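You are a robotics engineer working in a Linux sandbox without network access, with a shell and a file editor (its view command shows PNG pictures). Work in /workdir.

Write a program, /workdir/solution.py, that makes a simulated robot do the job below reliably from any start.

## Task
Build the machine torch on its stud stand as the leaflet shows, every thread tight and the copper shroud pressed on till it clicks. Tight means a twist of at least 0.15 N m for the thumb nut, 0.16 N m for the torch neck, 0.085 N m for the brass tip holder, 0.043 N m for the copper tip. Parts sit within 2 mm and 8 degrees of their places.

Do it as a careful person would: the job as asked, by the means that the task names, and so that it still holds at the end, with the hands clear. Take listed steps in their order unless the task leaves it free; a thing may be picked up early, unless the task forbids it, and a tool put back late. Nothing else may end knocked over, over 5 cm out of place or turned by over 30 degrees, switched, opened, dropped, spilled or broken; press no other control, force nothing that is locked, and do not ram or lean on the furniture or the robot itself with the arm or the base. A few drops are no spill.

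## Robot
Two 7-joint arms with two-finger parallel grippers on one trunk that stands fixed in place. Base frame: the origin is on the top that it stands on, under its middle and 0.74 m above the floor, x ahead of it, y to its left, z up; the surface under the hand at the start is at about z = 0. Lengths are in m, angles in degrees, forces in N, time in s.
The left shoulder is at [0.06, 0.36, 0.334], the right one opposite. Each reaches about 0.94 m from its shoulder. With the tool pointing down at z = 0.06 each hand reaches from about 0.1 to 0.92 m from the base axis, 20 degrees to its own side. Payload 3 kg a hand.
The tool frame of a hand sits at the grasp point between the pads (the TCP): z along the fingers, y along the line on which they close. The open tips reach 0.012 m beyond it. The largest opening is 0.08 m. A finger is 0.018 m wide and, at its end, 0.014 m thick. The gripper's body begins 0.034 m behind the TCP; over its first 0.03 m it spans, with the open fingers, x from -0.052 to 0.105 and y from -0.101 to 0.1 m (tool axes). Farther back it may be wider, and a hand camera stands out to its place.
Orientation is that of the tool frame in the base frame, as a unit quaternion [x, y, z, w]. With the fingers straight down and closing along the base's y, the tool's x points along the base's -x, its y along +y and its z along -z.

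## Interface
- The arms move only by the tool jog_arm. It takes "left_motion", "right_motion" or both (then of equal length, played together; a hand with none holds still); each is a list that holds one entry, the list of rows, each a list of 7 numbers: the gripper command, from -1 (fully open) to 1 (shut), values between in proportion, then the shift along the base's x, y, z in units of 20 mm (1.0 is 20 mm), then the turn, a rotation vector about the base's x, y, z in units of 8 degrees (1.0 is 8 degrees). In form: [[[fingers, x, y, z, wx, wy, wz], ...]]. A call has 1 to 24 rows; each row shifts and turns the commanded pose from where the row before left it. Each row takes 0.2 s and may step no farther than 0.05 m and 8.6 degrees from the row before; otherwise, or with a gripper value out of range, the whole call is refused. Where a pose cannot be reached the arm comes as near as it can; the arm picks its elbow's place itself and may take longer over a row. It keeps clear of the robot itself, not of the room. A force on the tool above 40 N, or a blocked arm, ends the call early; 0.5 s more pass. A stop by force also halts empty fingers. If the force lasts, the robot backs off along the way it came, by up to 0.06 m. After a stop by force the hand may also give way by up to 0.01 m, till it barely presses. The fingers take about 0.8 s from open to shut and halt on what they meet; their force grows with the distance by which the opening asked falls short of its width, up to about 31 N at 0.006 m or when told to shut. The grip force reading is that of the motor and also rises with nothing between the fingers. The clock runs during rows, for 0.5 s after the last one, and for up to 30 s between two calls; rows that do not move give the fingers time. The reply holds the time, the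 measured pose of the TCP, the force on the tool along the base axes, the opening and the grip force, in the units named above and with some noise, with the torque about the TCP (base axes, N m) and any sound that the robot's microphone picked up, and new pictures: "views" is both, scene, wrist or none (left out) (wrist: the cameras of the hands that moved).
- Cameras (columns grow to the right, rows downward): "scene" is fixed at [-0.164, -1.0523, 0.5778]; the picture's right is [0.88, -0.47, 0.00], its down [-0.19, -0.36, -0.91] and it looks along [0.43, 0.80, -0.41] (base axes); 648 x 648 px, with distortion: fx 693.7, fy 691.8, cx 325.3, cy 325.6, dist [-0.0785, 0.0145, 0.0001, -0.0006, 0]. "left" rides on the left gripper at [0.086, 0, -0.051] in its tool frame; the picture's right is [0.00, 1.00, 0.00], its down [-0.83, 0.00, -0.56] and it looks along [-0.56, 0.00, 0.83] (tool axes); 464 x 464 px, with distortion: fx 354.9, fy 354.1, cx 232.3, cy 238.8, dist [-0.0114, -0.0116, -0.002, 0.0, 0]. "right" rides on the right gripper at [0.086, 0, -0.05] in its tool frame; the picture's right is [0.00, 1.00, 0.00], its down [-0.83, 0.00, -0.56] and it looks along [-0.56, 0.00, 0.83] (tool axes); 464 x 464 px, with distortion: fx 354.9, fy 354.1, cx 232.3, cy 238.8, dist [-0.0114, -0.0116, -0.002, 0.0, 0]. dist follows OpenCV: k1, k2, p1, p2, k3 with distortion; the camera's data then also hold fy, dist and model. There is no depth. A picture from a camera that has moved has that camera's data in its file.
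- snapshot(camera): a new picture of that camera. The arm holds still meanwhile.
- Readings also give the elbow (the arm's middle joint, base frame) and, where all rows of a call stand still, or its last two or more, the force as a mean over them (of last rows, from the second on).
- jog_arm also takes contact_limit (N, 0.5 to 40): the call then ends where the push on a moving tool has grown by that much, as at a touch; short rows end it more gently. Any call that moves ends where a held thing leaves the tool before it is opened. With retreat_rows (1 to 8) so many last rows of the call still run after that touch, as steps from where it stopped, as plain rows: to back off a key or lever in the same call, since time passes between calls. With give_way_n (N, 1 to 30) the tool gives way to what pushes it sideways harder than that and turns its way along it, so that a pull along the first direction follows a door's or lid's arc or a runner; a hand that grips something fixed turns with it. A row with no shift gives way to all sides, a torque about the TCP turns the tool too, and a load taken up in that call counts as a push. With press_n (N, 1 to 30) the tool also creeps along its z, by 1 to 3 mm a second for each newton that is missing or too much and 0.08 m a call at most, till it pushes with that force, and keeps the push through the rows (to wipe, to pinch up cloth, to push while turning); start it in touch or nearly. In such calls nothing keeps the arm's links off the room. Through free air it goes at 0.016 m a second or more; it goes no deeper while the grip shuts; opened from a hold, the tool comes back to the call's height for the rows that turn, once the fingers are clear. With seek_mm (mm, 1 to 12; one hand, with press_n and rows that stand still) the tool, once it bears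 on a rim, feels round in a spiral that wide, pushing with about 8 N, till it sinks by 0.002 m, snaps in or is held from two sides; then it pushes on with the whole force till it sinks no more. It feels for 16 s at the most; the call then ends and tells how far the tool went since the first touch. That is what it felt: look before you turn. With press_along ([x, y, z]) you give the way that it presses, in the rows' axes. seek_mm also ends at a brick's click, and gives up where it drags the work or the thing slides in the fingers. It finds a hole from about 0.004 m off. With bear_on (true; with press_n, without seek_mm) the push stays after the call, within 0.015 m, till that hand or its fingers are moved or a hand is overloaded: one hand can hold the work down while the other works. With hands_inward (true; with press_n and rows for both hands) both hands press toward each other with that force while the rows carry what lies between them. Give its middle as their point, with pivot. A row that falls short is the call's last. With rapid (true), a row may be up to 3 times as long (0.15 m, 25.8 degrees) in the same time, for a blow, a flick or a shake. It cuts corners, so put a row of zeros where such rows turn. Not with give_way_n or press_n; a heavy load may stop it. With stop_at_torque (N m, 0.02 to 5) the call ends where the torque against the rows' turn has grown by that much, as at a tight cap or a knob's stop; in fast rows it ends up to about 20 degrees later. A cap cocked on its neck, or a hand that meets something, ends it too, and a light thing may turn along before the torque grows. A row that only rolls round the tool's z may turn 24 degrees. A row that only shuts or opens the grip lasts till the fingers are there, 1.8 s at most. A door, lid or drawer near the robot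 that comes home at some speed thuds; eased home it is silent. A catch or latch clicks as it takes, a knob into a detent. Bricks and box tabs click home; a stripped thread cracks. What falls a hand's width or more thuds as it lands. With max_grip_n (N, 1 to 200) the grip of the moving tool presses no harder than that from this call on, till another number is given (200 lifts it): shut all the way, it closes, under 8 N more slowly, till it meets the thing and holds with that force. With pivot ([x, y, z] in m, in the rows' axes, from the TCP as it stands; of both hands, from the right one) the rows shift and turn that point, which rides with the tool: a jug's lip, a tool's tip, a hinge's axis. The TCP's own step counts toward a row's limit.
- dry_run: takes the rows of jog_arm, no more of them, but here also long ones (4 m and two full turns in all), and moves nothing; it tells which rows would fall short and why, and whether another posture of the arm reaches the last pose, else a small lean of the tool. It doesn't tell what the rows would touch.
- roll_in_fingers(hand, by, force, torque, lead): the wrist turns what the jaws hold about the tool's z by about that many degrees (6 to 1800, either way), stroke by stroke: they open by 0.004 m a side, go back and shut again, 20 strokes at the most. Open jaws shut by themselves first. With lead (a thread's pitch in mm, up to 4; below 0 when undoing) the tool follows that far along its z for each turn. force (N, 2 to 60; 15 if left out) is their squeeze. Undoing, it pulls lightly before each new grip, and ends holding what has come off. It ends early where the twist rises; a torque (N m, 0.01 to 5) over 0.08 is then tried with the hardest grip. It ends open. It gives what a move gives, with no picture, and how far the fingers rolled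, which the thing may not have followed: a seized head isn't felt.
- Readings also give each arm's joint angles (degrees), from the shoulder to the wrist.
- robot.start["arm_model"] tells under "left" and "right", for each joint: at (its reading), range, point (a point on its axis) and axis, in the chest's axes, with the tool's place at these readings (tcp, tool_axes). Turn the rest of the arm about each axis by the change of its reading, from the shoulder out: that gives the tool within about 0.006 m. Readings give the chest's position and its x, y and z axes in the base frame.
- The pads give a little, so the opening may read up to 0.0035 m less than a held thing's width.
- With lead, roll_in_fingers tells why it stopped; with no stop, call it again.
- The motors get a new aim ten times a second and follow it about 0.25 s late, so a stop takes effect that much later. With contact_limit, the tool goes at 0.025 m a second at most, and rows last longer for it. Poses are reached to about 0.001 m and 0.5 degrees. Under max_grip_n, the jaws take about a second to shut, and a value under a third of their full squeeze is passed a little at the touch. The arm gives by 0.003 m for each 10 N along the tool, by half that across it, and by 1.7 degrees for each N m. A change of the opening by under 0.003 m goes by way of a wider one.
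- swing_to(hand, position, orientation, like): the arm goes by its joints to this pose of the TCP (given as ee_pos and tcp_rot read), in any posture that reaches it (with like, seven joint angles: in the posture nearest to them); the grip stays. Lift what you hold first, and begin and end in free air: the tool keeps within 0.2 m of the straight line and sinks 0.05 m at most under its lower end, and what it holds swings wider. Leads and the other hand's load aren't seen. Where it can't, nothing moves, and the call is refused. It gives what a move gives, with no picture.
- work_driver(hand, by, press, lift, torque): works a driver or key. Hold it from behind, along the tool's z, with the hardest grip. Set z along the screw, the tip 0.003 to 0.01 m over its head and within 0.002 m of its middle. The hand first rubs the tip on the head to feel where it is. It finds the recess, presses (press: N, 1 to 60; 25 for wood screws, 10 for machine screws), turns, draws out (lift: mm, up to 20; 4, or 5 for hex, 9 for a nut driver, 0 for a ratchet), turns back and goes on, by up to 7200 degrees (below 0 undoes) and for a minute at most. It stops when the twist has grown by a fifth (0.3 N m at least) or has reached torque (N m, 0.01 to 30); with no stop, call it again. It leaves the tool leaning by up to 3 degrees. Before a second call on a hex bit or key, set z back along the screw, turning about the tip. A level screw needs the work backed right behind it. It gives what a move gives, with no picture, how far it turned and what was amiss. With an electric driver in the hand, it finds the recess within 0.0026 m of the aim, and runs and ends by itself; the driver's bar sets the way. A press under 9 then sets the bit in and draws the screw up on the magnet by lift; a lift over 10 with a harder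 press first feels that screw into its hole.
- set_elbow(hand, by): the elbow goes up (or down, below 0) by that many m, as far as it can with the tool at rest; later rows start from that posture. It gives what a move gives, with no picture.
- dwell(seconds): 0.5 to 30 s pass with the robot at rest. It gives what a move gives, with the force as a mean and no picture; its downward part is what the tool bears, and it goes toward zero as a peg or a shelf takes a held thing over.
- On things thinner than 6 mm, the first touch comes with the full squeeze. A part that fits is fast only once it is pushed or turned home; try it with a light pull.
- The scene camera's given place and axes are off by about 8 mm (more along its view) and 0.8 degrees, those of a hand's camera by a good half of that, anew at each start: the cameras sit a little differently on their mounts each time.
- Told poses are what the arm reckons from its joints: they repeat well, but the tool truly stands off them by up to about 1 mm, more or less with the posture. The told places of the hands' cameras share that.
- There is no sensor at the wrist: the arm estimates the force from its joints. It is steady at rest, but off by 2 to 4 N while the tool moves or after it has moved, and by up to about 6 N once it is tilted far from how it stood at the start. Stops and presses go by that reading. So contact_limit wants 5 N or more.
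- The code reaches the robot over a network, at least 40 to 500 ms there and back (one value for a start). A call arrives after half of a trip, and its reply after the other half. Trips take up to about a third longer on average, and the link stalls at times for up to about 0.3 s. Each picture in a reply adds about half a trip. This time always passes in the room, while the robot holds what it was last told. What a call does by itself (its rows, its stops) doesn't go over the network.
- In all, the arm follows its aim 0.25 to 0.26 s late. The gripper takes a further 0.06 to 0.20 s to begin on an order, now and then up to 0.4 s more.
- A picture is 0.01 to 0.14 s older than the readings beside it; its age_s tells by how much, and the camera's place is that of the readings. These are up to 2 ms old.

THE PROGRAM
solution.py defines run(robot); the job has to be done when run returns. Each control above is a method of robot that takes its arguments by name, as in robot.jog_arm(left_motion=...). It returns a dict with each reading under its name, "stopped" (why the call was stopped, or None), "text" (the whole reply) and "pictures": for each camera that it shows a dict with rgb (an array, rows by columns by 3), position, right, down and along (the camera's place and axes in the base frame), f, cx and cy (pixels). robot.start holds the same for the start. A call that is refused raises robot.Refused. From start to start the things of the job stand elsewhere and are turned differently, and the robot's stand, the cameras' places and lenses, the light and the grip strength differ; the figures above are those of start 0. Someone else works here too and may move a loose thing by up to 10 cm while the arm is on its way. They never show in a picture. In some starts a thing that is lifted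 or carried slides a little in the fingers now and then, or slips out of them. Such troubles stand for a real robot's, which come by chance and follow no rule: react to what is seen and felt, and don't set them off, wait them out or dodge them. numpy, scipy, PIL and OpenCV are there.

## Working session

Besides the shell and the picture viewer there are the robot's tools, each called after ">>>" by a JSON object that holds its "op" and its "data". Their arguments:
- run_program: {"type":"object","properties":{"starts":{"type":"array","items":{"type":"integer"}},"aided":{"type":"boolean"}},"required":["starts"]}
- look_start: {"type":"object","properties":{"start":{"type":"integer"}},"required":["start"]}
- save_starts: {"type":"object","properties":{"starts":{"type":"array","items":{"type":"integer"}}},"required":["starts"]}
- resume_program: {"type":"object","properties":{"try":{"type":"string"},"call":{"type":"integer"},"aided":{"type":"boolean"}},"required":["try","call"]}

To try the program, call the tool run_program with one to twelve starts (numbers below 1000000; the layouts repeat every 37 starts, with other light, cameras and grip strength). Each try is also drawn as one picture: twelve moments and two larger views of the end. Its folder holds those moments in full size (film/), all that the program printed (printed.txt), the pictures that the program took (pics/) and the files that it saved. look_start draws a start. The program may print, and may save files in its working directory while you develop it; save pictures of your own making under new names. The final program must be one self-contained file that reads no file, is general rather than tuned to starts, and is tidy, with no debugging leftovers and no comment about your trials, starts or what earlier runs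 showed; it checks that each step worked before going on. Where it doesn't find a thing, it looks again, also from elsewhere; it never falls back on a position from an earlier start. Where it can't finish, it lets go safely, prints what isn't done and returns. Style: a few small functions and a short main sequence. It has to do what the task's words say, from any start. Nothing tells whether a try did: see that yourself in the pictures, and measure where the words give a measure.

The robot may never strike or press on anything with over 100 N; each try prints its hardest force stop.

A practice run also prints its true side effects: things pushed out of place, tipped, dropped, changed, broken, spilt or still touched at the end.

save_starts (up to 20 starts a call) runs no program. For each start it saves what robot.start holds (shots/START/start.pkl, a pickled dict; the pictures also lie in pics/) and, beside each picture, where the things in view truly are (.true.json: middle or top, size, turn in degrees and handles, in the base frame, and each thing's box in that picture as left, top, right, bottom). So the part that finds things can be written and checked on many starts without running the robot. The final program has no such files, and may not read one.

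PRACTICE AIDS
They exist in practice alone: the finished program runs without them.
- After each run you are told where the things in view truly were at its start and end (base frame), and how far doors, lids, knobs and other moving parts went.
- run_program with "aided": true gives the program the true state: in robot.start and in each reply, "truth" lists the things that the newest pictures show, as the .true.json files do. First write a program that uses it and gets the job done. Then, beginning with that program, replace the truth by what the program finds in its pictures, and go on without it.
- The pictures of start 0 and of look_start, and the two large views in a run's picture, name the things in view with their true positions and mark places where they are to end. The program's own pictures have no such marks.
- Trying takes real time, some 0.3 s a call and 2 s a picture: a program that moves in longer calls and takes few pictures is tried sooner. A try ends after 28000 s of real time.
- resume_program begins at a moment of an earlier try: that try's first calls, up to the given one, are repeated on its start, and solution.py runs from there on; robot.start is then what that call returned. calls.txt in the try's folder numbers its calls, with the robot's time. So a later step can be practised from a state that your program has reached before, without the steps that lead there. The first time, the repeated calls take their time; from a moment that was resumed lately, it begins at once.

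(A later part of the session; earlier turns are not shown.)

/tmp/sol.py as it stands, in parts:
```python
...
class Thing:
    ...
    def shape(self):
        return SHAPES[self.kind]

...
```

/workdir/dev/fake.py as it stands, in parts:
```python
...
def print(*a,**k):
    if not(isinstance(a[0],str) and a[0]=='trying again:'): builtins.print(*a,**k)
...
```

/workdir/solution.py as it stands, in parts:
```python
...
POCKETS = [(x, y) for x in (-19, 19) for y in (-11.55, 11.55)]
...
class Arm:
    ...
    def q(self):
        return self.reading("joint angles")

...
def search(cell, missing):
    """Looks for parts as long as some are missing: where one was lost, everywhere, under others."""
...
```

>>> {"op": "run_program", "data": {"starts": [1000,1001,1002,1003,1004,1005,1006,1007,1008,1009,1010,1011]}}

```text
start 1000: the program ran to its end; ended at 2485 s after 1313 calls; force stops 0; side effects: none; picture: runs/035_start1000/film.png
truly, at the start (base frame, m): insulating plate middle [0.26, 0.315, 0.023], turned -90.0 degrees; spring housing middle [0.405, 0.216, 0.017], turned 95.0 degrees; die spring middle [0.178, 0.385, 0.012], turned -13.0 degrees; die spring middle [0.29, 0.448, 0.024], turned 131.0 degrees; die spring middle [0.24, 0.225, 0.012], turned -36.0 degrees; die spring middle [0.234, 0.403, 0.024], turned -129.0 degrees; neck plate middle [0.307, 0.556, 0.019], turned -162.0 degrees; insulator ring middle [0.14, 0.155, 0.005], turned 168.0 degrees; thumb nut middle [0.444, -0.216, 0.008], turned -176.0 degrees; thumb nut middle [0.191, -0.173, 0.02], turned 116.0 degrees; torch neck middle [0.334, -0.039, 0.043], turned 6.0 degrees; brass tip holder middle [0.257, -0.173, 0.024], turned -139.0 degrees; copper tip middle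 [0.365, -0.133, 0.005], turned -102.0 degrees; leaflet middle [0.605, 0.034, 0.133], turned -97.0 degrees; blue plate board middle [0.342, 0.369, 0.013], turned -90.0 degrees
truly, at the end (base frame, m): insulating plate middle [0.289, 0.12, 0.026], turned -90.0 degrees; spring housing middle [0.29, 0.119, 0.038], turned 90.0 degrees; neck plate middle [0.289, 0.119, 0.065], turned 90.0 degrees; thumb nut middle [0.29, 0.072, 0.075], turned -53.0 degrees; thumb nut middle [0.29, 0.168, 0.075], turned -18.0 degrees; torch neck middle [0.289, 0.119, 0.115], turned 98.0 degrees; copper tip middle [0.289, 0.119, 0.181], turned -106.0 degrees; copper shroud middle [0.289, 0.119, 0.169], turned -104.0 degrees; rusty roll middle [0.415, -1.04, 0.023], turned -90.0 degrees; leaflet middle [0.605, 0.034, 0.133], turned -97.0 degrees; green roll board middle [0.34, -1.041, 0.013], turned -90.0 degrees; rusty roll middle [0.415, -1.115, 0.023], turned -90.0 degrees; blue plate board middle [0.342, 0.369, 0.013], turned -90.0 degrees
done: insulating plate
done: spring housing
done: die spring
done: die spring
done: die spring
done: die spring
done: neck plate
done: thumb nut
done: thumb nut
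done: torch neck
done: insulator ring
done: brass tip holder
done: gas diffuser
done: copper tip
done: copper shroud
the torch is built

start 1001: the program ran to its end; ended at 1994 s after 1259 calls; force stops 0; side effects: none; picture: runs/035_start1001/film.png
truly, at the start (base frame, m): insulating plate middle [0.237, 0.121, 0.023], turned -94.0 degrees; spring housing middle [0.322, 0.031, 0.019], turned 83.0 degrees; die spring middle [0.234, 0.215, 0.024], turned -21.0 degrees; die spring middle [0.199, -0.034, 0.012], turned 64.0 degrees; die spring middle [0.419, 0.129, 0.024], turned -98.0 degrees; neck plate middle [0.456, 0.224, 0.026], turned -30.0 degrees; insulator ring middle [0.479, -0.416, 0.005], turned -9.0 degrees; gas diffuser middle [0.295, -0.202, 0.018], turned -21.0 degrees; thumb nut middle [0.376, -0.475, 0.008], turned -153.0 degrees; thumb nut middle [0.313, -0.437, 0.02], turned 95.0 degrees; torch neck middle [0.321, -0.395, 0.055], turned -77.0 degrees; brass tip holder middle [0.296, -0.344, 0.024], turned -64.0 degrees; copper tip middle [0.365, -0.137, 0.015], turned -106.0 degrees; copper shroud middle [0.177, -0.324, 0.029], turned -128.0 degrees; leaflet middle [0.629, -0.125, 0.133], turned -99.0 degrees; blue neck board middle [0.335, -0.349, 0.011], turned -90.0 degrees
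truly, at the end (base frame, m): insulating plate middle [0.29, -0.13, 0.026], turned -90.0 degrees; spring housing middle [0.291, -0.13, 0.038], turned 90.0 degrees; neck plate middle [0.291, -0.129, 0.065], turned -90.0 degrees; thumb nut middle [0.29, -0.178, 0.075], turned -120.0 degrees; thumb nut middle [0.29, -0.082, 0.075], turned -138.0 degrees; torch neck middle [0.291, -0.129, 0.115], turned 151.0 degrees; copper tip middle [0.291, -0.129, 0.181], turned -66.0 degrees; copper shroud middle [0.291, -0.129, 0.169], turned 153.0 degrees; blue neck board middle [0.335, -0.349, 0.011], turned -90.0 degrees; leaflet middle [0.629, -0.125, 0.133], turned -99.0 degrees
done: insulating plate
done: spring housing
done: die spring
done: die spring
trying again: the die spring is not where it was
trying again: the die spring is not where it was
done: die spring
done: die spring
done: neck plate
done: thumb nut
done: thumb nut
done: torch neck
done: insulator ring
done: brass tip holder
done: gas diffuser
done: copper tip
done: copper shroud
the torch is built

start 1002: the program ran to its end; ended at 1791 s after 1198 calls; force stops 0; side effects: none; picture: runs/035_start1002/film.png
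truly, at the start (base frame, m): insulating plate middle [0.26, 0.215, 0.023], turned -90.0 degrees; spring housing middle [0.368, 0.061, 0.012], turned 66.0 degrees; die spring middle [0.453, 0.046, 0.012], turned 142.0 degrees; die spring middle [0.489, 0.275, 0.012], turned -103.0 degrees; die spring middle [0.37, 0.295, 0.024], turned 87.0 degrees; die spring middle [0.205, 0.243, 0.012], turned 80.0 degrees; neck plate middle [0.423, 0.354, 0.031], turned -99.0 degrees; insulator ring middle [0.466, -0.014, 0.005], turned 42.0 degrees; gas diffuser middle [0.313, -0.137, 0.022], turned -76.0 degrees; thumb nut middle [0.244, 0.107, 0.01], turned 66.0 degrees; thumb nut middle [0.379, -0.217, 0.02], turned -106.0 degrees; torch neck middle [0.183, -0.165, 0.043], turned -121.0 degrees; brass tip holder middle [0.171, -0.229, 0.012], turned 107.0 degrees; copper tip middle [0.405, -0.283, 0.027], turned -38.0 degrees; copper shroud middle [0.316, -0.091, 0.041], turned 4.0 degrees; leaflet middle [0.619, -0.053, 0.133], turned -89.0 degrees
truly, at the end (base frame, m): insulating plate middle [0.29, 0.019, 0.026], turned -90.0 degrees; spring housing middle [0.291, 0.021, 0.038], turned -90.0 degrees; neck plate middle [0.29, 0.021, 0.065], turned -90.0 degrees; insulator ring middle [0.29, 0.021, 0.145], turned 29.0 degrees; gas diffuser middle [0.291, 0.021, 0.159], turned -59.0 degrees; thumb nut middle [0.29, -0.028, 0.075], turned 71.0 degrees; thumb nut middle [0.29, 0.068, 0.075], turned 20.0 degrees; torch neck middle [0.29, 0.021, 0.115], turned -52.0 degrees; brass tip holder middle [0.29, 0.021, 0.161], turned 5.0 degrees; copper tip middle [0.29, 0.021, 0.181], turned 56.0 degrees; copper shroud middle [0.29, 0.021, 0.169], turned -27.0 degrees;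 leaflet middle [0.619, -0.053, 0.133], turned -89.0 degrees; blue neck board middle [0.34, -0.186, 0.011], turned -90.0 degrees
done: insulating plate
done: spring housing
done: die spring
done: die spring
done: die spring
done: die spring
done: neck plate
done: thumb nut
trying again: the right hand is held up
done: thumb nut
done: torch neck
trying again: the insulator ring is not where it was
trying again: the insulator ring is not where it was
done: insulator ring
done: brass tip holder
done: gas diffuser
done: copper tip
done: copper shroud
the torch is built

start 1003: the program ran to its end; ended at 2250 s after 1407 calls; force stops 0; side effects: none; picture: runs/035_start1003/film.png
truly, at the start (base frame, m): insulating plate middle [0.26, 0.065, 0.023], turned -90.0 degrees; spring housing middle [0.326, 0.277, 0.014], turned -7.0 degrees; die spring middle [0.213, 0.18, 0.012], turned 62.0 degrees; die spring middle [0.244, -0.028, 0.006], turned 36.0 degrees; die spring middle [0.475, 0.123, 0.012], turned -7.0 degrees; die spring middle [0.432, 0.169, 0.024], turned 6.0 degrees; neck plate middle [0.162, -0.074, 0.019], turned -162.0 degrees; insulator ring middle [0.39, -0.131, 0.005], turned -25.0 degrees; gas diffuser middle [0.465, -0.298, 0.01], turned 132.0 degrees; thumb nut middle [0.241, -0.493, 0.008], turned -116.0 degrees; thumb nut middle [0.184, -0.347, 0.008], turned -134.0 degrees; torch neck middle [0.42, -0.473, 0.043], turned 135.0 degrees; brass tip holder middle [0.443, -0.261, 0.024], turned -88.0 degrees; copper tip middle [0.252, -0.268, 0.027], turned 83.0 degrees; copper shroud middle [0.367, -0.479, 0.029], turned 55.0 degrees; leaflet middle [0.618, -0.136, 0.133], turned -85.0 degrees
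truly, at the end (base frame, m): insulating plate middle [0.29, -0.129, 0.026], turned -90.0 degrees; spring housing middle [0.289, -0.13, 0.038], turned -90.0 degrees; neck plate middle [0.29, -0.13, 0.065], turned 90.0 degrees; insulator ring middle [0.29, -0.129, 0.145], turned 29.0 degrees; gas diffuser middle [0.29, -0.129, 0.159], turned -81.0 degrees; thumb nut middle [0.29, -0.178, 0.075], turned -157.0 degrees; thumb nut middle [0.29, -0.082, 0.075], turned -147.0 degrees; torch neck middle [0.29, -0.13, 0.115], turned -122.0 degrees; brass tip holder middle [0.29, -0.13, 0.161], turned 12.0 degrees; copper tip middle [0.29, -0.13, 0.181], turned 10.0 degrees; copper shroud middle [0.29, -0.13, 0.169], turned 120.0 degrees; blue neck board middle [0.335, -0.349, 0.011], turned -90.0 degrees; leaflet middle [0.618, -0.136, 0.133], turned -85.0 degrees
done: insulating plate
trying again: the spring housing is not where it was
done: spring housing
done: die spring
done: die spring
done: die spring
done: die spring
done: neck plate
done: thumb nut
done: thumb nut
done: torch neck
done: insulator ring
done: brass tip holder
done: gas diffuser
done: copper tip
done: copper shroud
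the torch is built

start 1004: the program ran to its end; ended at 1741 s after 1192 calls; force stops 0; side effects: none; picture: runs/035_start1004/film.png
truly, at the start (base frame, m): insulating plate middle [0.26, 0.215, 0.023], turned -90.0 degrees; spring housing middle [0.361, 0.415, 0.019], turned -108.0 degrees; die spring middle [0.404, 0.101, 0.012], turned -10.0 degrees; die spring middle [0.168, 0.192, 0.012], turned 48.0 degrees; die spring middle [0.201, 0.175, 0.012], turned 58.0 degrees; die spring middle [0.266, 0.324, 0.024], turned -102.0 degrees; neck plate middle [0.407, 0.177, 0.032], turned -153.0 degrees; insulator ring middle [0.353, -0.292, 0.017], turned 76.0 degrees; gas diffuser middle [0.209, 0.073, 0.01], turned -85.0 degrees; thumb nut middle [0.353, 0.067, 0.008], turned -121.0 degrees; thumb nut middle [0.463, -0.05, 0.008], turned 121.0 degrees; torch neck middle [0.319, -0.048, 0.028], turned -168.0 degrees; brass tip holder middle [0.215, -0.194, 0.024], turned 18.0 degrees; copper tip middle [0.342, -0.21, 0.017], turned 70.0 degrees; copper shroud middle [0.457, -0.29, 0.029], turned -50.0 degrees; leaflet middle [0.62, 0.034, 0.133], turned -87.0 degrees
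truly, at the end (base frame, m): insulating plate middle [0.29, 0.02, 0.026], turned -90.0 degrees; spring housing middle [0.291, 0.019, 0.038], turned -90.0 degrees; neck plate middle [0.29, 0.02, 0.065], turned -90.0 degrees; insulator ring middle [0.29, 0.02, 0.145], turned 134.0 degrees; gas diffuser middle [0.29, 0.019, 0.159], turned -30.0 degrees; thumb nut middle [0.29, -0.028, 0.075], turned 170.0 degrees; thumb nut middle [0.29, 0.068, 0.075], turned -34.0 degrees; torch neck middle [0.29, 0.02, 0.115], turned -134.0 degrees; brass tip holder middle [0.29, 0.02, 0.161], turned -2.0 degrees; copper tip middle [0.29, 0.02, 0.181], turned 179.0 degrees; copper shroud middle [0.29, 0.02, 0.169], turned 18.0 degrees; leaflet middle [0.62, 0.034, 0.133], turned -87.0 degrees; blue neck board middle [0.322, -0.217, 0.011], turned -68.0 degrees
done: insulating plate
done: spring housing
done: die spring
done: die spring
done: die spring
done: die spring
done: neck plate
done: thumb nut
done: thumb nut
done: torch neck
done: insulator ring
done: brass tip holder
done: gas diffuser
done: copper tip
done: copper shroud
the torch is built

start 1005: the program ran to its end; ended at 1874 s after 1181 calls; force stops 0; side effects: none; picture: runs/035_start1005/film.png
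truly, at the start (base frame, m): insulating plate middle [0.266, 0.084, 0.023], turned -81.0 degrees; spring housing middle [0.39, 0.01, 0.017], turned -153.0 degrees; die spring middle [0.302, 0.231, 0.024], turned -143.0 degrees; die spring middle [0.431, 0.321, 0.012], turned 12.0 degrees; die spring middle [0.253, 0.224, 0.024], turned -103.0 degrees; die spring middle [0.249, 0.315, 0.012], turned -107.0 degrees; neck plate middle [0.434, 0.204, 0.032], turned 89.0 degrees; insulator ring middle [0.252, -0.265, 0.017], turned -178.0 degrees; gas diffuser middle [0.367, -0.322, 0.022], turned 33.0 degrees; thumb nut middle [0.424, -0.136, 0.008], turned -50.0 degrees; thumb nut middle [0.31, -0.44, 0.008], turned 92.0 degrees; torch neck middle [0.165, -0.227, 0.043], turned 177.0 degrees; brass tip holder middle [0.24, -0.312, 0.024], turned 10.0 degrees; copper shroud middle [0.374, -0.129, 0.013], turned -92.0 degrees; leaflet middle [0.619, -0.021, 0.133], turned -94.0 degrees; blue neck board middle [0.344, -0.297, 0.011], turned -93.0 degrees
truly, at the end (base frame, m): insulating plate middle [0.29, -0.079, 0.026], turned -90.0 degrees; spring housing middle [0.29, -0.08, 0.038], turned -90.0 degrees; neck plate middle [0.29, -0.08, 0.065], turned 90.0 degrees; thumb nut middle [0.29, -0.032, 0.075], turned -7.0 degrees; thumb nut middle [0.29, -0.128, 0.075], turned 0.0 degrees; torch neck middle [0.29, -0.08, 0.115], turned -151.0 degrees; copper tip middle [0.29, -0.08, 0.181], turned 89.0 degrees; copper shroud middle [0.29, -0.08, 0.169], turned 66.0 degrees; leaflet middle [0.619, -0.021, 0.133], turned -94.0 degrees; blue neck board middle [0.344, -0.297, 0.011], turned -93.0 degrees; new roll middle [0.265, -1.24, 0.023], turned -90.0 degrees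; green roll board middle [0.34, -1.241, 0.013], turned -90.0 degrees
done: insulating plate
done: spring housing
done: die spring
done: die spring
done: die spring
trying again: the die spring is not where it was
done: die spring
done: neck plate
done: thumb nut
done: thumb nut
done: torch neck
done: insulator ring
done: brass tip holder
done: gas diffuser
done: copper tip
done: copper shroud
the torch is built

start 1006: the program ran to its end; ended at 2486 s after 1264 calls; force stops 0; side effects: none; picture: runs/035_start1006/film.png
truly, at the start (base frame, m): insulating plate middle [0.26, 0.215, 0.023], turned -90.0 degrees; spring housing middle [0.419, 0.08, 0.008], turned 45.0 degrees; die spring middle [0.267, 0.436, 0.012], turned 75.0 degrees; die spring middle [0.329, 0.258, 0.024], turned 171.0 degrees; die spring middle [0.178, 0.273, 0.012], turned -160.0 degrees; die spring middle [0.504, 0.296, 0.012], turned -32.0 degrees; neck plate middle [0.285, 0.352, 0.031], turned -161.0 degrees; insulator ring middle [0.411, -0.036, 0.005], turned 132.0 degrees; gas diffuser middle [0.205, -0.015, 0.01], turned 18.0 degrees; thumb nut middle [0.177, -0.263, 0.008], turned 137.0 degrees; thumb nut middle [0.203, -0.321, 0.008], turned -54.0 degrees; torch neck middle [0.231, -0.127, 0.055], turned 89.0 degrees; brass tip holder middle [0.28, -0.205, 0.024], turned 177.0 degrees; copper tip middle [0.447, -0.003, 0.015], turned 10.0 degrees; copper shroud middle [0.219, 0.061, 0.014], turned 91.0 degrees; leaflet middle [0.616, -0.075, 0.133], turned -86.0 degrees
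truly, at the end (base frame, m): insulating plate middle [0.29, 0.019, 0.026], turned -90.0 degrees; spring housing middle [0.289, 0.019, 0.038], turned -90.0 degrees; neck plate middle [0.289, 0.02, 0.065], turned 90.0 degrees; insulator ring middle [0.29, 0.021, 0.145], turned 128.0 degrees; gas diffuser middle [0.289, 0.02, 0.159], turned 57.0 degrees; thumb nut middle [0.29, -0.028, 0.075], turned 37.0 degrees; thumb nut middle [0.29, 0.068, 0.075], turned -154.0 degrees; torch neck middle [0.289, 0.02, 0.115], turned 82.0 degrees; brass tip holder middle [0.289, 0.02, 0.161], turned -143.0 degrees; copper tip middle [0.289, 0.02, 0.181], turned 73.0 degrees; copper shroud middle [0.289, 0.02, 0.169], turned 116.0 degrees; leaflet middle [0.616, -0.075, 0.133], turned -86.0 degrees; blue neck board middle [0.324, -0.186, 0.011], turned -88.0 degrees
done: insulating plate
done: spring housing
done: die spring
done: die spring
done: die spring
done: die spring
done: neck plate
done: thumb nut
done: thumb nut
done: torch neck
done: insulator ring
done: brass tip holder
done: gas diffuser
done: copper tip
done: copper shroud
the torch is built

start 1007: the program ran to its end; ended at 1930 s after 1257 calls; force stops 2, the hardest at 55 N; side effects: none; picture: runs/035_start1007/film.png
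truly, at the start (base frame, m): insulating plate middle [0.26, 0.115, 0.023], turned -90.0 degrees; spring housing middle [0.358, -0.064, 0.012], turned 84.0 degrees; die spring middle [0.21, 0.063, 0.012], turned -167.0 degrees; die spring middle [0.181, 0.212, 0.012], turned -131.0 degrees; die spring middle [0.382, 0.316, 0.012], turned 13.0 degrees; die spring middle [0.498, 0.195, 0.012], turned -103.0 degrees; neck plate middle [0.238, 0.317, 0.019], turned 16.0 degrees; insulator ring middle [0.225, -0.021, 0.005], turned 86.0 degrees; gas diffuser middle [0.298, -0.421, 0.01], turned 10.0 degrees; thumb nut middle [0.38, -0.23, 0.02], turned 35.0 degrees; thumb nut middle [0.302, -0.185, 0.011], turned 177.0 degrees; torch neck middle [0.377, -0.45, 0.043], turned -85.0 degrees; brass tip holder middle [0.176, -0.248, 0.012], turned -102.0 degrees; copper tip middle [0.242, -0.151, 0.015], turned 63.0 degrees; copper shroud middle [0.427, -0.227, 0.041], turned 78.0 degrees; leaflet middle [0.613, -0.151, 0.133], turned -91.0 degrees
truly, at the end (base frame, m): insulating plate middle [0.29, -0.079, 0.026], turned -91.0 degrees; spring housing middle [0.291, -0.081, 0.038], turned 90.0 degrees; neck plate middle [0.291, -0.081, 0.065], turned -90.0 degrees; insulator ring middle [0.291, -0.081, 0.145], turned 101.0 degrees; gas diffuser middle [0.291, -0.081, 0.159], turned -23.0 degrees; thumb nut middle [0.29, -0.032, 0.075], turned -16.0 degrees; thumb nut middle [0.29, -0.128, 0.075], turned -145.0 degrees; torch neck middle [0.291, -0.081, 0.115], turned 18.0 degrees; brass tip holder middle [0.291, -0.081, 0.161], turned 174.0 degrees; copper tip middle [0.291, -0.081, 0.181], turned 151.0 degrees; copper shroud middle [0.291, -0.081, 0.169], turned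 3.0 degrees; leaflet middle [0.613, -0.151, 0.133], turned -91.0 degrees; blue neck board middle [0.32, -0.301, 0.011], turned -92.0 degrees
done: insulating plate
done: spring housing
done: die spring
done: die spring
done: die spring
done: die spring
done: neck plate
done: thumb nut
trying again: the thumb nut slipped out of the fingers
done: thumb nut
done: torch neck
done: insulator ring
done: brass tip holder
done: gas diffuser
trying again: the copper tip is not where it was
done: copper tip
done: copper shroud
the torch is built

start 1008: the program ran to its end; ended at 2390 s after 1301 calls; force stops 0; side effects: none; picture: runs/035_start1008/film.png
truly, at the start (base frame, m): insulating plate middle [0.176, 0.082, 0.023], turned -99.0 degrees; spring housing middle [0.371, 0.254, 0.016], turned 167.0 degrees; die spring middle [0.47, 0.116, 0.012], turned 93.0 degrees; die spring middle [0.189, 0.193, 0.024], turned -120.0 degrees; die spring middle [0.198, 0.277, 0.012], turned 139.0 degrees; die spring middle [0.489, 0.09, 0.012], turned 73.0 degrees; neck plate middle [0.421, -0.149, 0.019], turned -127.0 degrees; insulator ring middle [0.228, -0.399, 0.017], turned -39.0 degrees; gas diffuser middle [0.235, -0.268, 0.01], turned 2.0 degrees; thumb nut middle [0.35, -0.246, 0.008], turned 77.0 degrees; torch neck middle [0.171, -0.389, 0.043], turned -65.0 degrees; brass tip holder middle [0.254, -0.163, 0.02], turned -132.0 degrees; leaflet middle [0.631, -0.247, 0.133], turned -88.0 degrees; blue plate board middle [0.265, 0.123, 0.013], turned -99.0 degrees
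truly, at the end (base frame, m): insulating plate middle [0.29, -0.18, 0.026], turned -89.0 degrees; spring housing middle [0.29, -0.18, 0.038], turned 91.0 degrees; neck plate middle [0.291, -0.18, 0.065], turned -90.0 degrees; insulator ring middle [0.291, -0.18, 0.145], turned -97.0 degrees; gas diffuser middle [0.291, -0.179, 0.159], turned 18.0 degrees; thumb nut middle [0.29, -0.132, 0.075], turned 133.0 degrees; thumb nut middle [0.29, -0.228, 0.075], turned 8.0 degrees; torch neck middle [0.291, -0.18, 0.115], turned -95.0 degrees; brass tip holder middle [0.291, -0.18, 0.161], turned -135.0 degrees; copper tip middle [0.291, -0.18, 0.181], turned 130.0 degrees; copper shroud middle [0.291, -0.18, 0.169], turned 60.0 degrees; leaflet middle [0.631, -0.247, 0.133], turned -88.0 degrees; blue neck board middle [0.335, -0.399, 0.011], turned -90.0 degrees
done: insulating plate
done: spring housing
done: die spring
done: die spring
done: die spring
done: die spring
done: neck plate
done: thumb nut
done: thumb nut
done: torch neck
done: insulator ring
done: brass tip holder
trying again: the left hand is held up
done: gas diffuser
done: copper tip
done: copper shroud
the torch is built

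start 1009: the program ran to its end; ended at 2208 s after 1473 calls; force stops 1, the hardest at 40 N; side effects: none; picture: runs/035_start1009/film.png
truly, at the start (base frame, m): insulating plate middle [0.233, 0.12, 0.023], turned -86.0 degrees; spring housing middle [0.191, 0.256, 0.02], turned -75.0 degrees; die spring middle [0.503, 0.182, 0.012], turned -38.0 degrees; die spring middle [0.313, 0.354, 0.012], turned -154.0 degrees; die spring middle [0.305, 0.287, 0.024], turned -22.0 degrees; die spring middle [0.388, 0.248, 0.024], turned 157.0 degrees; neck plate middle [0.39, -0.102, 0.019], turned -105.0 degrees; insulator ring middle [0.369, 0.0, 0.005], turned -144.0 degrees; gas diffuser middle [0.303, -0.152, 0.018], turned 94.0 degrees; thumb nut middle [0.471, -0.352, 0.008], turned -35.0 degrees; thumb nut middle [0.183, -0.082, 0.008], turned 62.0 degrees; torch neck middle [0.316, -0.455, 0.014], turned -178.0 degrees; brass tip holder middle [0.276, -0.46, 0.012], turned 152.0 degrees; copper tip middle [0.18, -0.36, 0.015], turned -118.0 degrees; copper shroud middle [0.192, -0.311, 0.029], turned 115.0 degrees; leaflet middle [0.625, -0.152, 0.133], turned -87.0 degrees
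truly, at the end (base frame, m): insulating plate middle [0.291, -0.08, 0.026], turned -90.0 degrees; spring housing middle [0.291, -0.079, 0.038], turned -90.0 degrees; neck plate middle [0.29, -0.079, 0.065], turned -90.0 degrees; thumb nut middle [0.29, -0.128, 0.075], turned -81.0 degrees; thumb nut middle [0.29, -0.032, 0.075], turned 61.0 degrees; torch neck middle [0.29, -0.079, 0.115], turned 96.0 degrees; copper tip middle [0.29, -0.079, 0.181], turned 105.0 degrees; copper shroud middle [0.29, -0.079, 0.169], turned 144.0 degrees; leaflet middle [0.625, -0.152, 0.133], turned -87.0 degrees; blue neck board middle [0.327, -0.295, 0.011], turned -88.0 degrees
trying again: the hand finds no way behind the copper tip
done: insulating plate
done: spring housing
done: die spring
done: die spring
done: die spring
done: die spring
done: neck plate
done: thumb nut
done: thumb nut
done: torch neck
done: insulator ring
done: brass tip holder
done: gas diffuser
done: copper tip
trying again: the copper shroud slipped out of the fingers
done: copper shroud
the torch is built

start 1010: the program ran to its end; ended at 2592 s after 1456 calls; force stops 0; side effects: none; picture: runs/035_start1010/film.png
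truly, at the start (base frame, m): insulating plate middle [0.26, 0.015, 0.023], turned -90.0 degrees; spring housing middle [0.491, 0.122, 0.008], turned 86.0 degrees; die spring middle [0.414, 0.081, 0.024], turned 29.0 degrees; die spring middle [0.394, 0.263, 0.012], turned -126.0 degrees; die spring middle [0.317, 0.221, 0.012], turned -14.0 degrees; die spring middle [0.429, -0.152, 0.012], turned 131.0 degrees; neck plate middle [0.405, -0.046, 0.026], turned 140.0 degrees; insulator ring middle [0.156, -0.106, 0.005], turned 168.0 degrees; gas diffuser middle [0.228, -0.155, 0.01], turned -168.0 degrees; thumb nut middle [0.407, -0.267, 0.008], turned -4.0 degrees; thumb nut middle [0.403, -0.463, 0.02], turned 127.0 degrees; torch neck middle [0.256, -0.435, 0.055], turned -93.0 degrees; brass tip holder middle [0.222, -0.265, 0.012], turned 8.0 degrees; copper tip middle [0.294, -0.085, 0.005], turned -60.0 degrees; copper shroud middle [0.398, -0.191, 0.029], turned -89.0 degrees; leaflet middle [0.616, -0.264, 0.133], turned -89.0 degrees
truly, at the end (base frame, m): insulating plate middle [0.29, -0.18, 0.026], turned -89.0 degrees; spring housing middle [0.29, -0.18, 0.038], turned 90.0 degrees; neck plate middle [0.29, -0.18, 0.065], turned 90.0 degrees; thumb nut middle [0.29, -0.132, 0.075], turned 65.0 degrees; thumb nut middle [0.29, -0.228, 0.075], turned -54.0 degrees; torch neck middle [0.29, -0.18, 0.115], turned 178.0 degrees; copper tip middle [0.29, -0.18, 0.181], turned 73.0 degrees; copper shroud middle [0.29, -0.18, 0.169], turned 43.0 degrees; blue plate board middle [0.343, 0.069, 0.013], turned -90.0 degrees; leaflet middle [0.616, -0.264, 0.133], turned -89.0 degrees
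trying again: the right hand is held up
done: insulating plate
trying again: the spring housing is not where it was
done: spring housing
done: die spring
done: die spring
done: die spring
done: die spring
done: neck plate
done: thumb nut
done: thumb nut
done: torch neck
done: insulator ring
done: brass tip holder
done: gas diffuser
trying again: the left hand is held up
trying again: the left hand is held up
trying again: the left hand is held up
trying again: the left hand is held up
trying again: the right hand is held up
trying again: the right hand is held up
trying again: the right hand is held up
trying again: the left hand is held up
done: copper tip
done: copper shroud
the torch is built

start 1011: the program ran to its end; ended at 2495 s after 1319 calls; force stops 1, the hardest at 40 N; side effects: none; picture: runs/035_start1011/film.png
truly, at the start (base frame, m): insulating plate middle [0.209, 0.273, 0.023], turned -90.0 degrees; spring housing middle [0.409, 0.468, 0.016], turned -6.0 degrees; die spring middle [0.189, 0.126, 0.012], turned -58.0 degrees; die spring middle [0.307, 0.225, 0.024], turned 161.0 degrees; die spring middle [0.357, 0.384, 0.024], turned 161.0 degrees; die spring middle [0.489, 0.267, 0.012], turned 46.0 degrees; neck plate middle [0.443, 0.026, 0.019], turned -102.0 degrees; insulator ring middle [0.25, -0.014, 0.013], turned -126.0 degrees; gas diffuser middle [0.418, -0.347, 0.01], turned -20.0 degrees; thumb nut middle [0.397, -0.283, 0.02], turned 128.0 degrees; thumb nut middle [0.28, -0.064, 0.016], turned -79.0 degrees; torch neck middle [0.271, -0.149, 0.055], turned 85.0 degrees; brass tip holder middle [0.165, -0.012, 0.012], turned 160.0 degrees; copper tip middle [0.236, -0.275, 0.027], turned 71.0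 degrees; copper shroud middle [0.167, -0.136, 0.029], turned -179.0 degrees; leaflet middle [0.622, 0.009, 0.133], turned -92.0 degrees
truly, at the end (base frame, m): insulating plate middle [0.291, 0.02, 0.026], turned -90.0 degrees; spring housing middle [0.291, 0.02, 0.038], turned -90.0 degrees; neck plate middle [0.291, 0.02, 0.065], turned -90.0 degrees; thumb nut middle [0.29, -0.028, 0.075], turned 14.0 degrees; thumb nut middle [0.29, 0.068, 0.075], turned -138.0 degrees; torch neck middle [0.291, 0.02, 0.115], turned 34.0 degrees; copper tip middle [0.291, 0.02, 0.181], turned -31.0 degrees; copper shroud middle [0.291, 0.02, 0.169], turned -149.0 degrees; leaflet middle [0.622, 0.009, 0.133], turned -92.0 degrees; blue plate board middle [0.292, 0.326, 0.013], turned -90.0 degrees
done: insulating plate
done: spring housing
done: die spring
done: die spring
trying again: the die spring slipped out of the fingers
done: die spring
done: die spring
done: neck plate
done: thumb nut
done: thumb nut
trying again: the insulator ring is not where it was
done: torch neck
done: insulator ring
done: brass tip holder
done: gas diffuser
done: copper tip
done: copper shroud
the torch is built
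```

```bash
cd /workdir && ls runs/035_start1010 runs/035_start1010/film; ls runs/035_start1010/pics | wc -l; ls runs/035_start1010/pics | tail -4; head -5 runs/035_start1010/calls.txt; tail -5 runs/035_start1010/calls.txt; grep -n "held up" -B22 -A6 solution.py | head -150
```

```text
runs/035_start1010:
calls.txt
film
film.png
pics
printed.txt
solution.py

runs/035_start1010/film:
00_0s.png
01_46s.png
02_97s.png
03_234s.png
04_388s.png
05_596s.png
06_820s.png
07_1012s.png
08_1246s.png
09_1713s.png
10_2110s.png
11_2592s.png
620
992_left.json
992_left.png
997_left.json
997_left.png
1 2.2 s swing_to
2 5.0 s swing_to
3 6.9 s swing_to
4 9.3 s swing_to
5 9.6 s snapshot
1450 2586.1 s jog_arm
1451 2587.3 s jog_arm
1452 2587.6 s snapshot
1453 2591.4 s swing_to
1454 2591.7 s snapshot
988-
989-    def check_load(self, reply):
990-        """After a stop or a change of the opening, feels whether the load is still between the fingers."""
991-        if self.load is not None and (reply["stopped"] or self.gap < self.held - 3 * MM):
992-            self.cell.call("jog_arm", **{self.side + "_motion": [[[1, 0, 0, 0, 0, 0, 0]]]})
993-            if self.gap < 3 * MM:
994-                kind, self.load, self.cell.last_seen = self.load.kind, None, self.T[:3, 3] * [1, 1, 0]
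995-                raise Mishap(f"the {kind} slipped out of the fingers")
996-            if self.gap < self.held - 3 * MM:
997-                self.held, self.load.T = self.gap, shifted(self.load.T, -0.015 * self.T[2, :3])
998-                raise Mishap(f"the {self.load.kind} has slid down to a thinner end")
999-
1000-    def slide(self, goal, speed=1.0, **options):
1001-        """Goes straight to the goal."""
1002-        return self.jog(self.rows(goal, speed), **options)
1003-
1004-    def reach(self, goal, **options):
1005-        """Goes straight to the goal and makes sure that it got there."""
1006-        if not self.slide(goal, **options)["stopped"] and 1.2 * MM < apart(self.T, goal)[0] < 5 * MM:
1007-            self.aim = self.T
1008-            self.slide(goal, **options)
1009-        if apart(self.T, goal)[0] > 2.5 * MM:
1010:            raise Mishap(f"the {self.side} hand is held up")
1011-
1012-    def back_off(self, by, speed=1.0):
1013-        self.slide(self.aim @ pose([0, 0, -by]), speed)
1014-
1015-    def set_fingers(self, opening, **options):
1016-        self.opening = float(np.clip(opening, 0, 0.08))
--
1813-STILL = [[1, 0, 0, 0, 0, 0, 0]] * 2   # rows in which a hand that holds something stands still
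1814-FIRM = 31                             # N
1815-
1816-
1817-@dataclass
1818-class Place:
1819-    """Where a part is to go: its seats, how far above them it begins to go on and ends, and the thing under them."""
1820-    seats: np.ndarray
1821-    entry: float
1822-    base: Thing
1823-
1824-
1825-def squeeze(kind):
1826-    return FIRM if kind in PLATES + LONG_PARTS else 16 if kind == "insulator ring" else 25
1827-
1828-
1829-def close_in(arm, tool):
1830-    """Takes the open fingers the last bit of their way, and eases off if their tips touch down a little early."""
1831-    arm.reach(backed(tool, 0.012), contact_limit=10)
1832-    arm.slide(tool, contact_limit=8)
1833-    short = (tool - arm.T)[:3, 3] @ tool[:3, 2]
1834-    if apart(arm.T, tool)[0] > 3.5 * MM:
1835:        raise Mishap(f"the {arm.side} hand is held up")
1836-    if short > 1.5 * MM:
1837-        arm.slide(backed(tool, short + 0.3 * MM))
1838-
1839-
1840-def home_in(arm, thing, hold, others):
1841-    """From the standoff, measures the part on the way in. Gives the tool pose for the hold."""
```

View /workdir/runs/035_start1010/film.png

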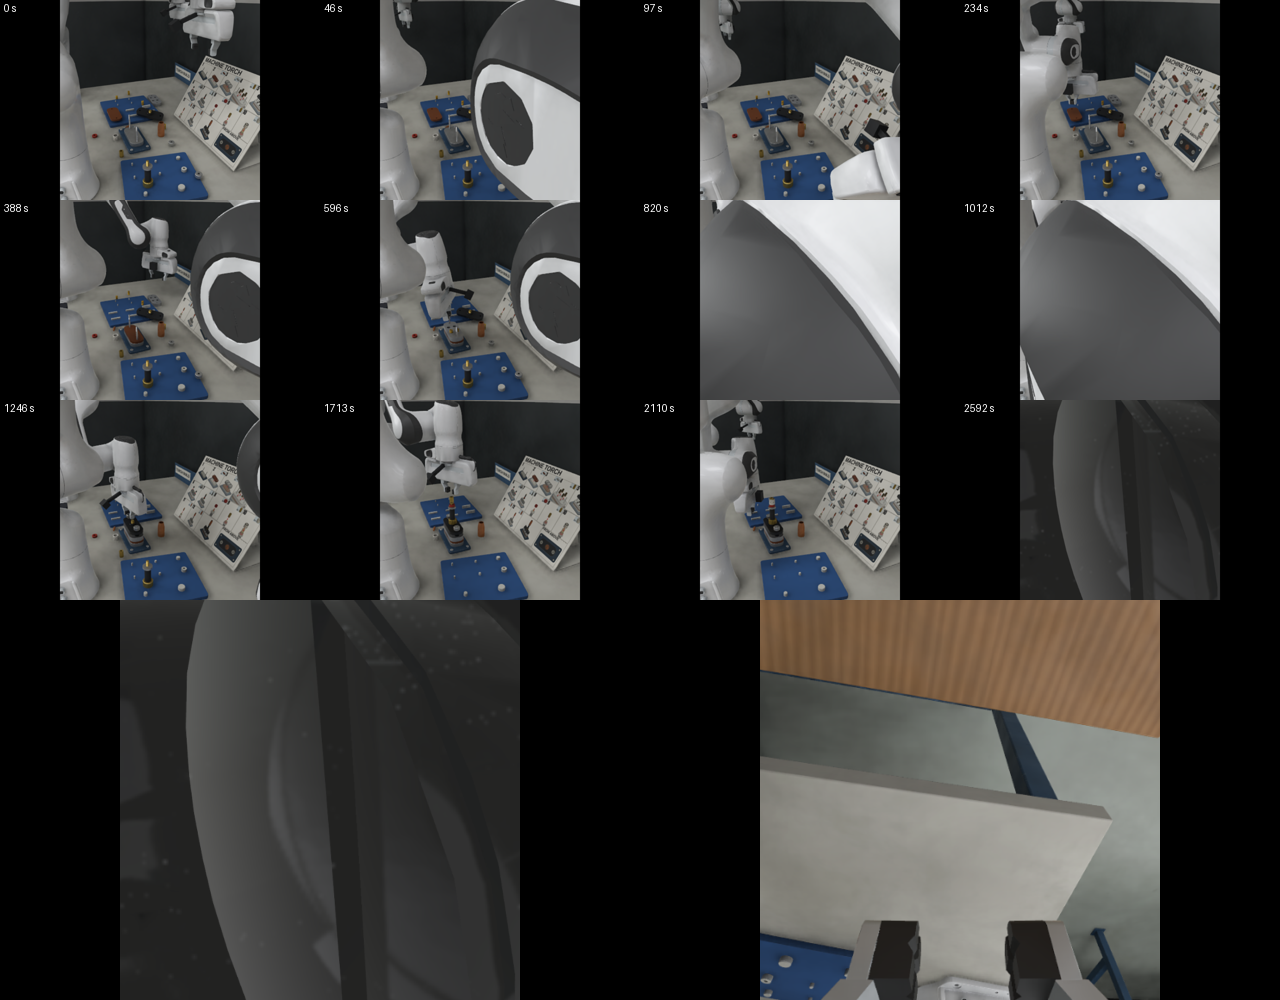

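```bash
cd /workdir && cat > /tmp/fin_m.py <<'E'
import glob,cv2,numpy as np,json,os
rows=[]
ims=[]
for s in range(1000,1012):
    P=sorted(glob.glob(f'runs/035_start{s}/pics/*.png'),key=lambda f:int(os.path.basename(f).split('_')[0]))
    im=cv2.imread(P[-1]); h=im.shape[0]
    im=cv2.resize(im[60:400,90:380],None,fx=1.25,fy=1.25,interpolation=cv2.INTER_CUBIC)
    cv2.putText(im,str(s),(5,20),0,0.7,(0,255,255),2); ims.append(im)
cv2.imwrite('/tmp/fin.png',np.vstack([np.hstack(ims[i:i+4]) for i in (0,4,8)]))
print(open(P[-1][:-3]+'json').read())
E
python /tmp/fin_m.py
```

```text
{"position": [0.4824, 0.1309, 0.3965], "right": [0.5009, -0.8655, -0.0008], "down": [-0.7005, -0.4058, 0.5871], "along": [-0.5085, -0.2935, -0.8095], "f": 354.9, "cx": 232.3, "cy": 238.8, "fy": 354.1, "dist": [-0.0114, -0.0116, -0.002, 0.0, 0], "model": "radial", "age_s": 0.099}
```

View /tmp/fin.png

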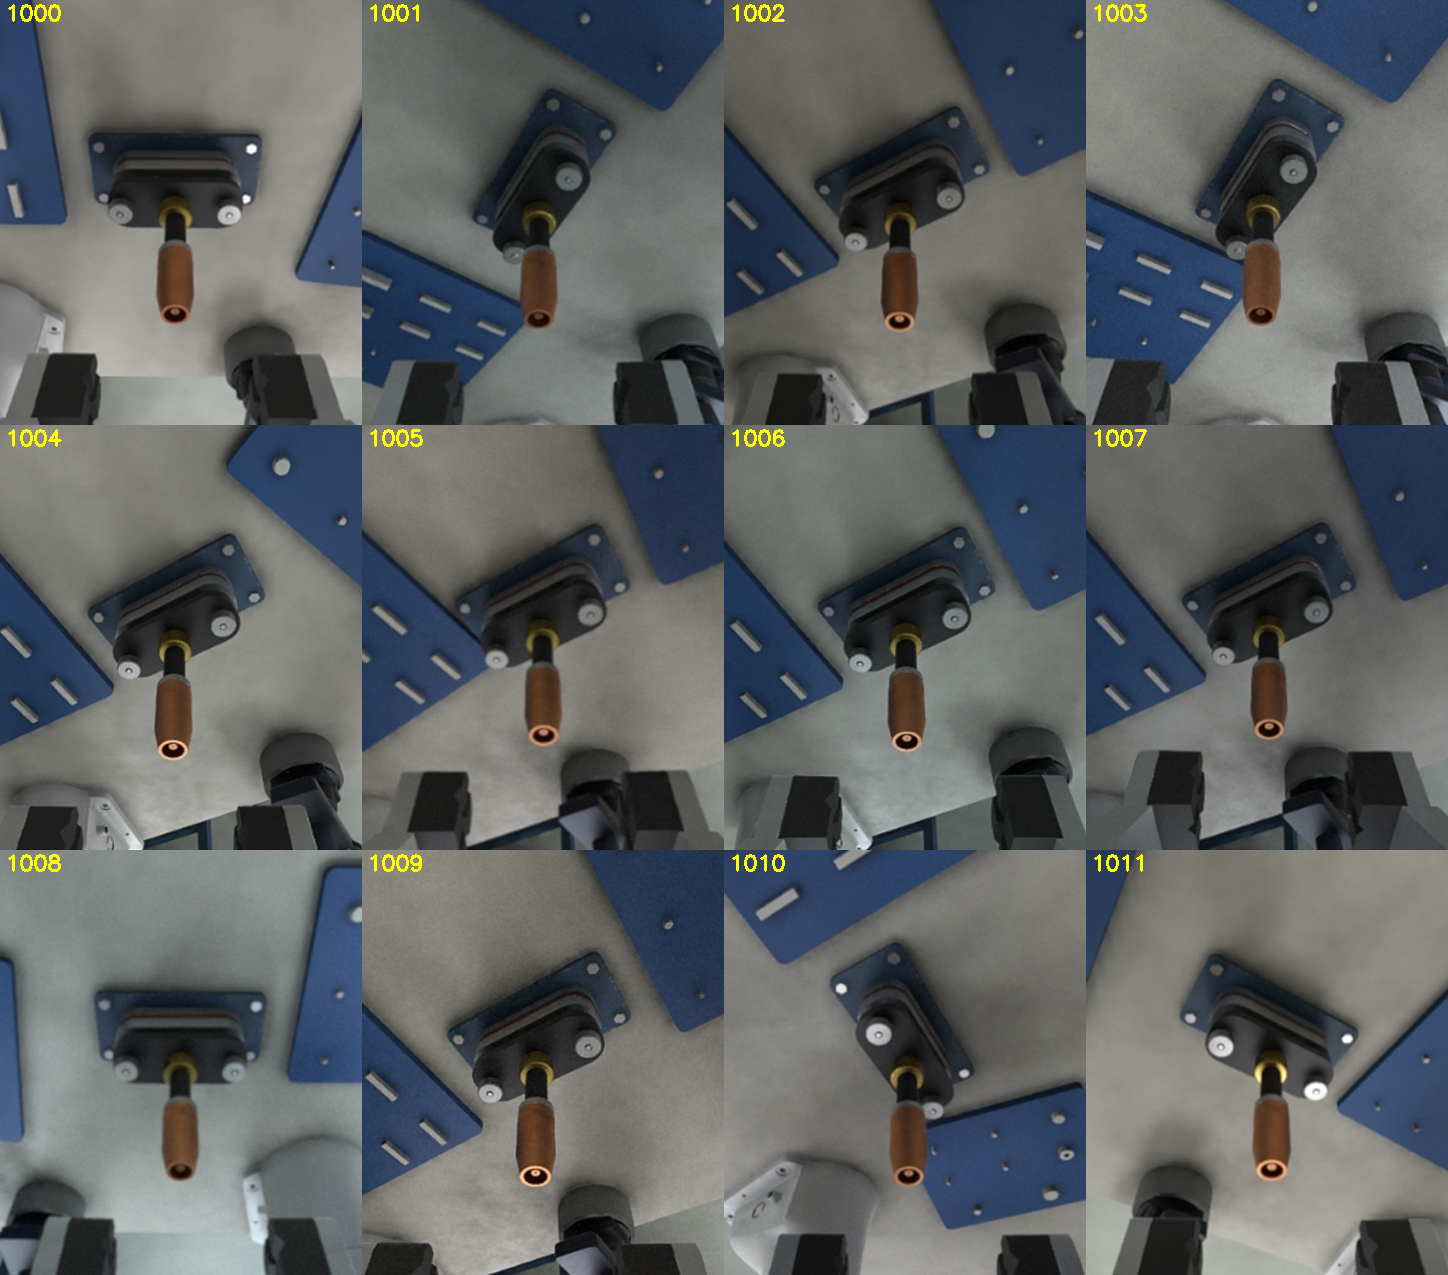

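```bash
cd /workdir && grep -n "^POCKETS\|^STUDS" solution.py; cat > /tmp/hid.py <<'E'
import glob,cv2,numpy as np,json,os,re
exec(re.search(r'^POCKETS.*',open('solution.py').read(),re.M).group(0))
C={1000:.12,1001:-.13,1002:.02,1003:-.13,1004:.02,1005:-.08,1006:.02,1007:-.08,1008:-.18,1009:-.08,1010:-.18,1011:.02}
def proj(j,P):
    d=np.array(P)-j['position']; z=d@j['along']
    return np.c_[j['cx']+j['f']*(d@j['right'])/z, j['cy']+j['fy']*(d@j['down'])/z],z
def patch(hsv,xy,r=2):
    x,y=map(int,np.round(xy))
    if not(r<x<463-r and r<y<463-r): return np.zeros((1,3))
    return hsv[y-r:y+r+1,x-r:x+r+1].reshape(-1,3).astype(float)
def crop(im,xy,half):
    M=np.array([[150/half,0,150-xy[0]*150/half],[0,150/half,150-xy[1]*150/half]])
    return cv2.warpAffine(im,M,(300,300),flags=cv2.INTER_CUBIC)
A,B=[],[]
for s,y0 in C.items():
    P=sorted(glob.glob(f'runs/035_start{s}/pics/*.png'),key=lambda f:int(os.path.basename(f).split('_')[0]))
    a=b=None
    for f in P:
        j=json.load(open(f[:-3]+'json'))
        if 'scene' in f: continue
        im=cv2.imread(f); hsv=cv2.cvtColor(im,cv2.COLOR_BGR2HSV)
        n=os.path.basename(f).split('_')[0]
        xy,z=proj(j,[[0.29+y/1000,y0+x/1000,0.054] for x,y in POCKETS])
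        if 0<z.min() and z.max()<0.3:
            ok=[(lambda p:((p[:,0]>15)&(p[:,0]<38)&(p[:,1]>110)).mean())(patch(hsv,q,5)) for q in xy]
            if min(ok)>0.25: a=crop(im,xy.mean(0),0.06*355/z.mean()); cv2.putText(a,f'{s} #{n}',(5,20),0,0.6,(0,255,255),2)
        xy,z=proj(j,[[0.29,y0,0.160],[0.29,y0,0.185]])
        if 0<z.min() and z.max()<0.3 and int(n)>0.8*int(os.path.basename(P[-1]).split('_')[0]):
            p=patch(hsv,xy[0],3); q=patch(hsv,xy[1],2)
            if (p[:,1]<70).mean()>0.6 and p[:,2].mean()>70 and ((q[:,0]<18)&(q[:,1]>100)).mean()>0.5:
                b=crop(im,xy[0],0.045*355/z.mean()); cv2.putText(b,f'{s} #{n}',(5,20),0,0.6,(0,255,255),2)
    A.append(a if a is not None else np.zeros((300,300,3),'uint8')); B.append(b if b is not None else np.zeros((300,300,3),'uint8'))
for n,ims in (('a',A),('b',B)): cv2.imwrite(f'/tmp/hid_{n}.png',np.vstack([np.hstack(ims[i:i+4]) for i in (0,4,8)]))
E
python /tmp/hid.py
```

```text
286:STUDS = (-48.15, 48.15)
287:POCKETS = [(x, y) for x in (-19, 19) for y in (-11.55, 11.55)]
```

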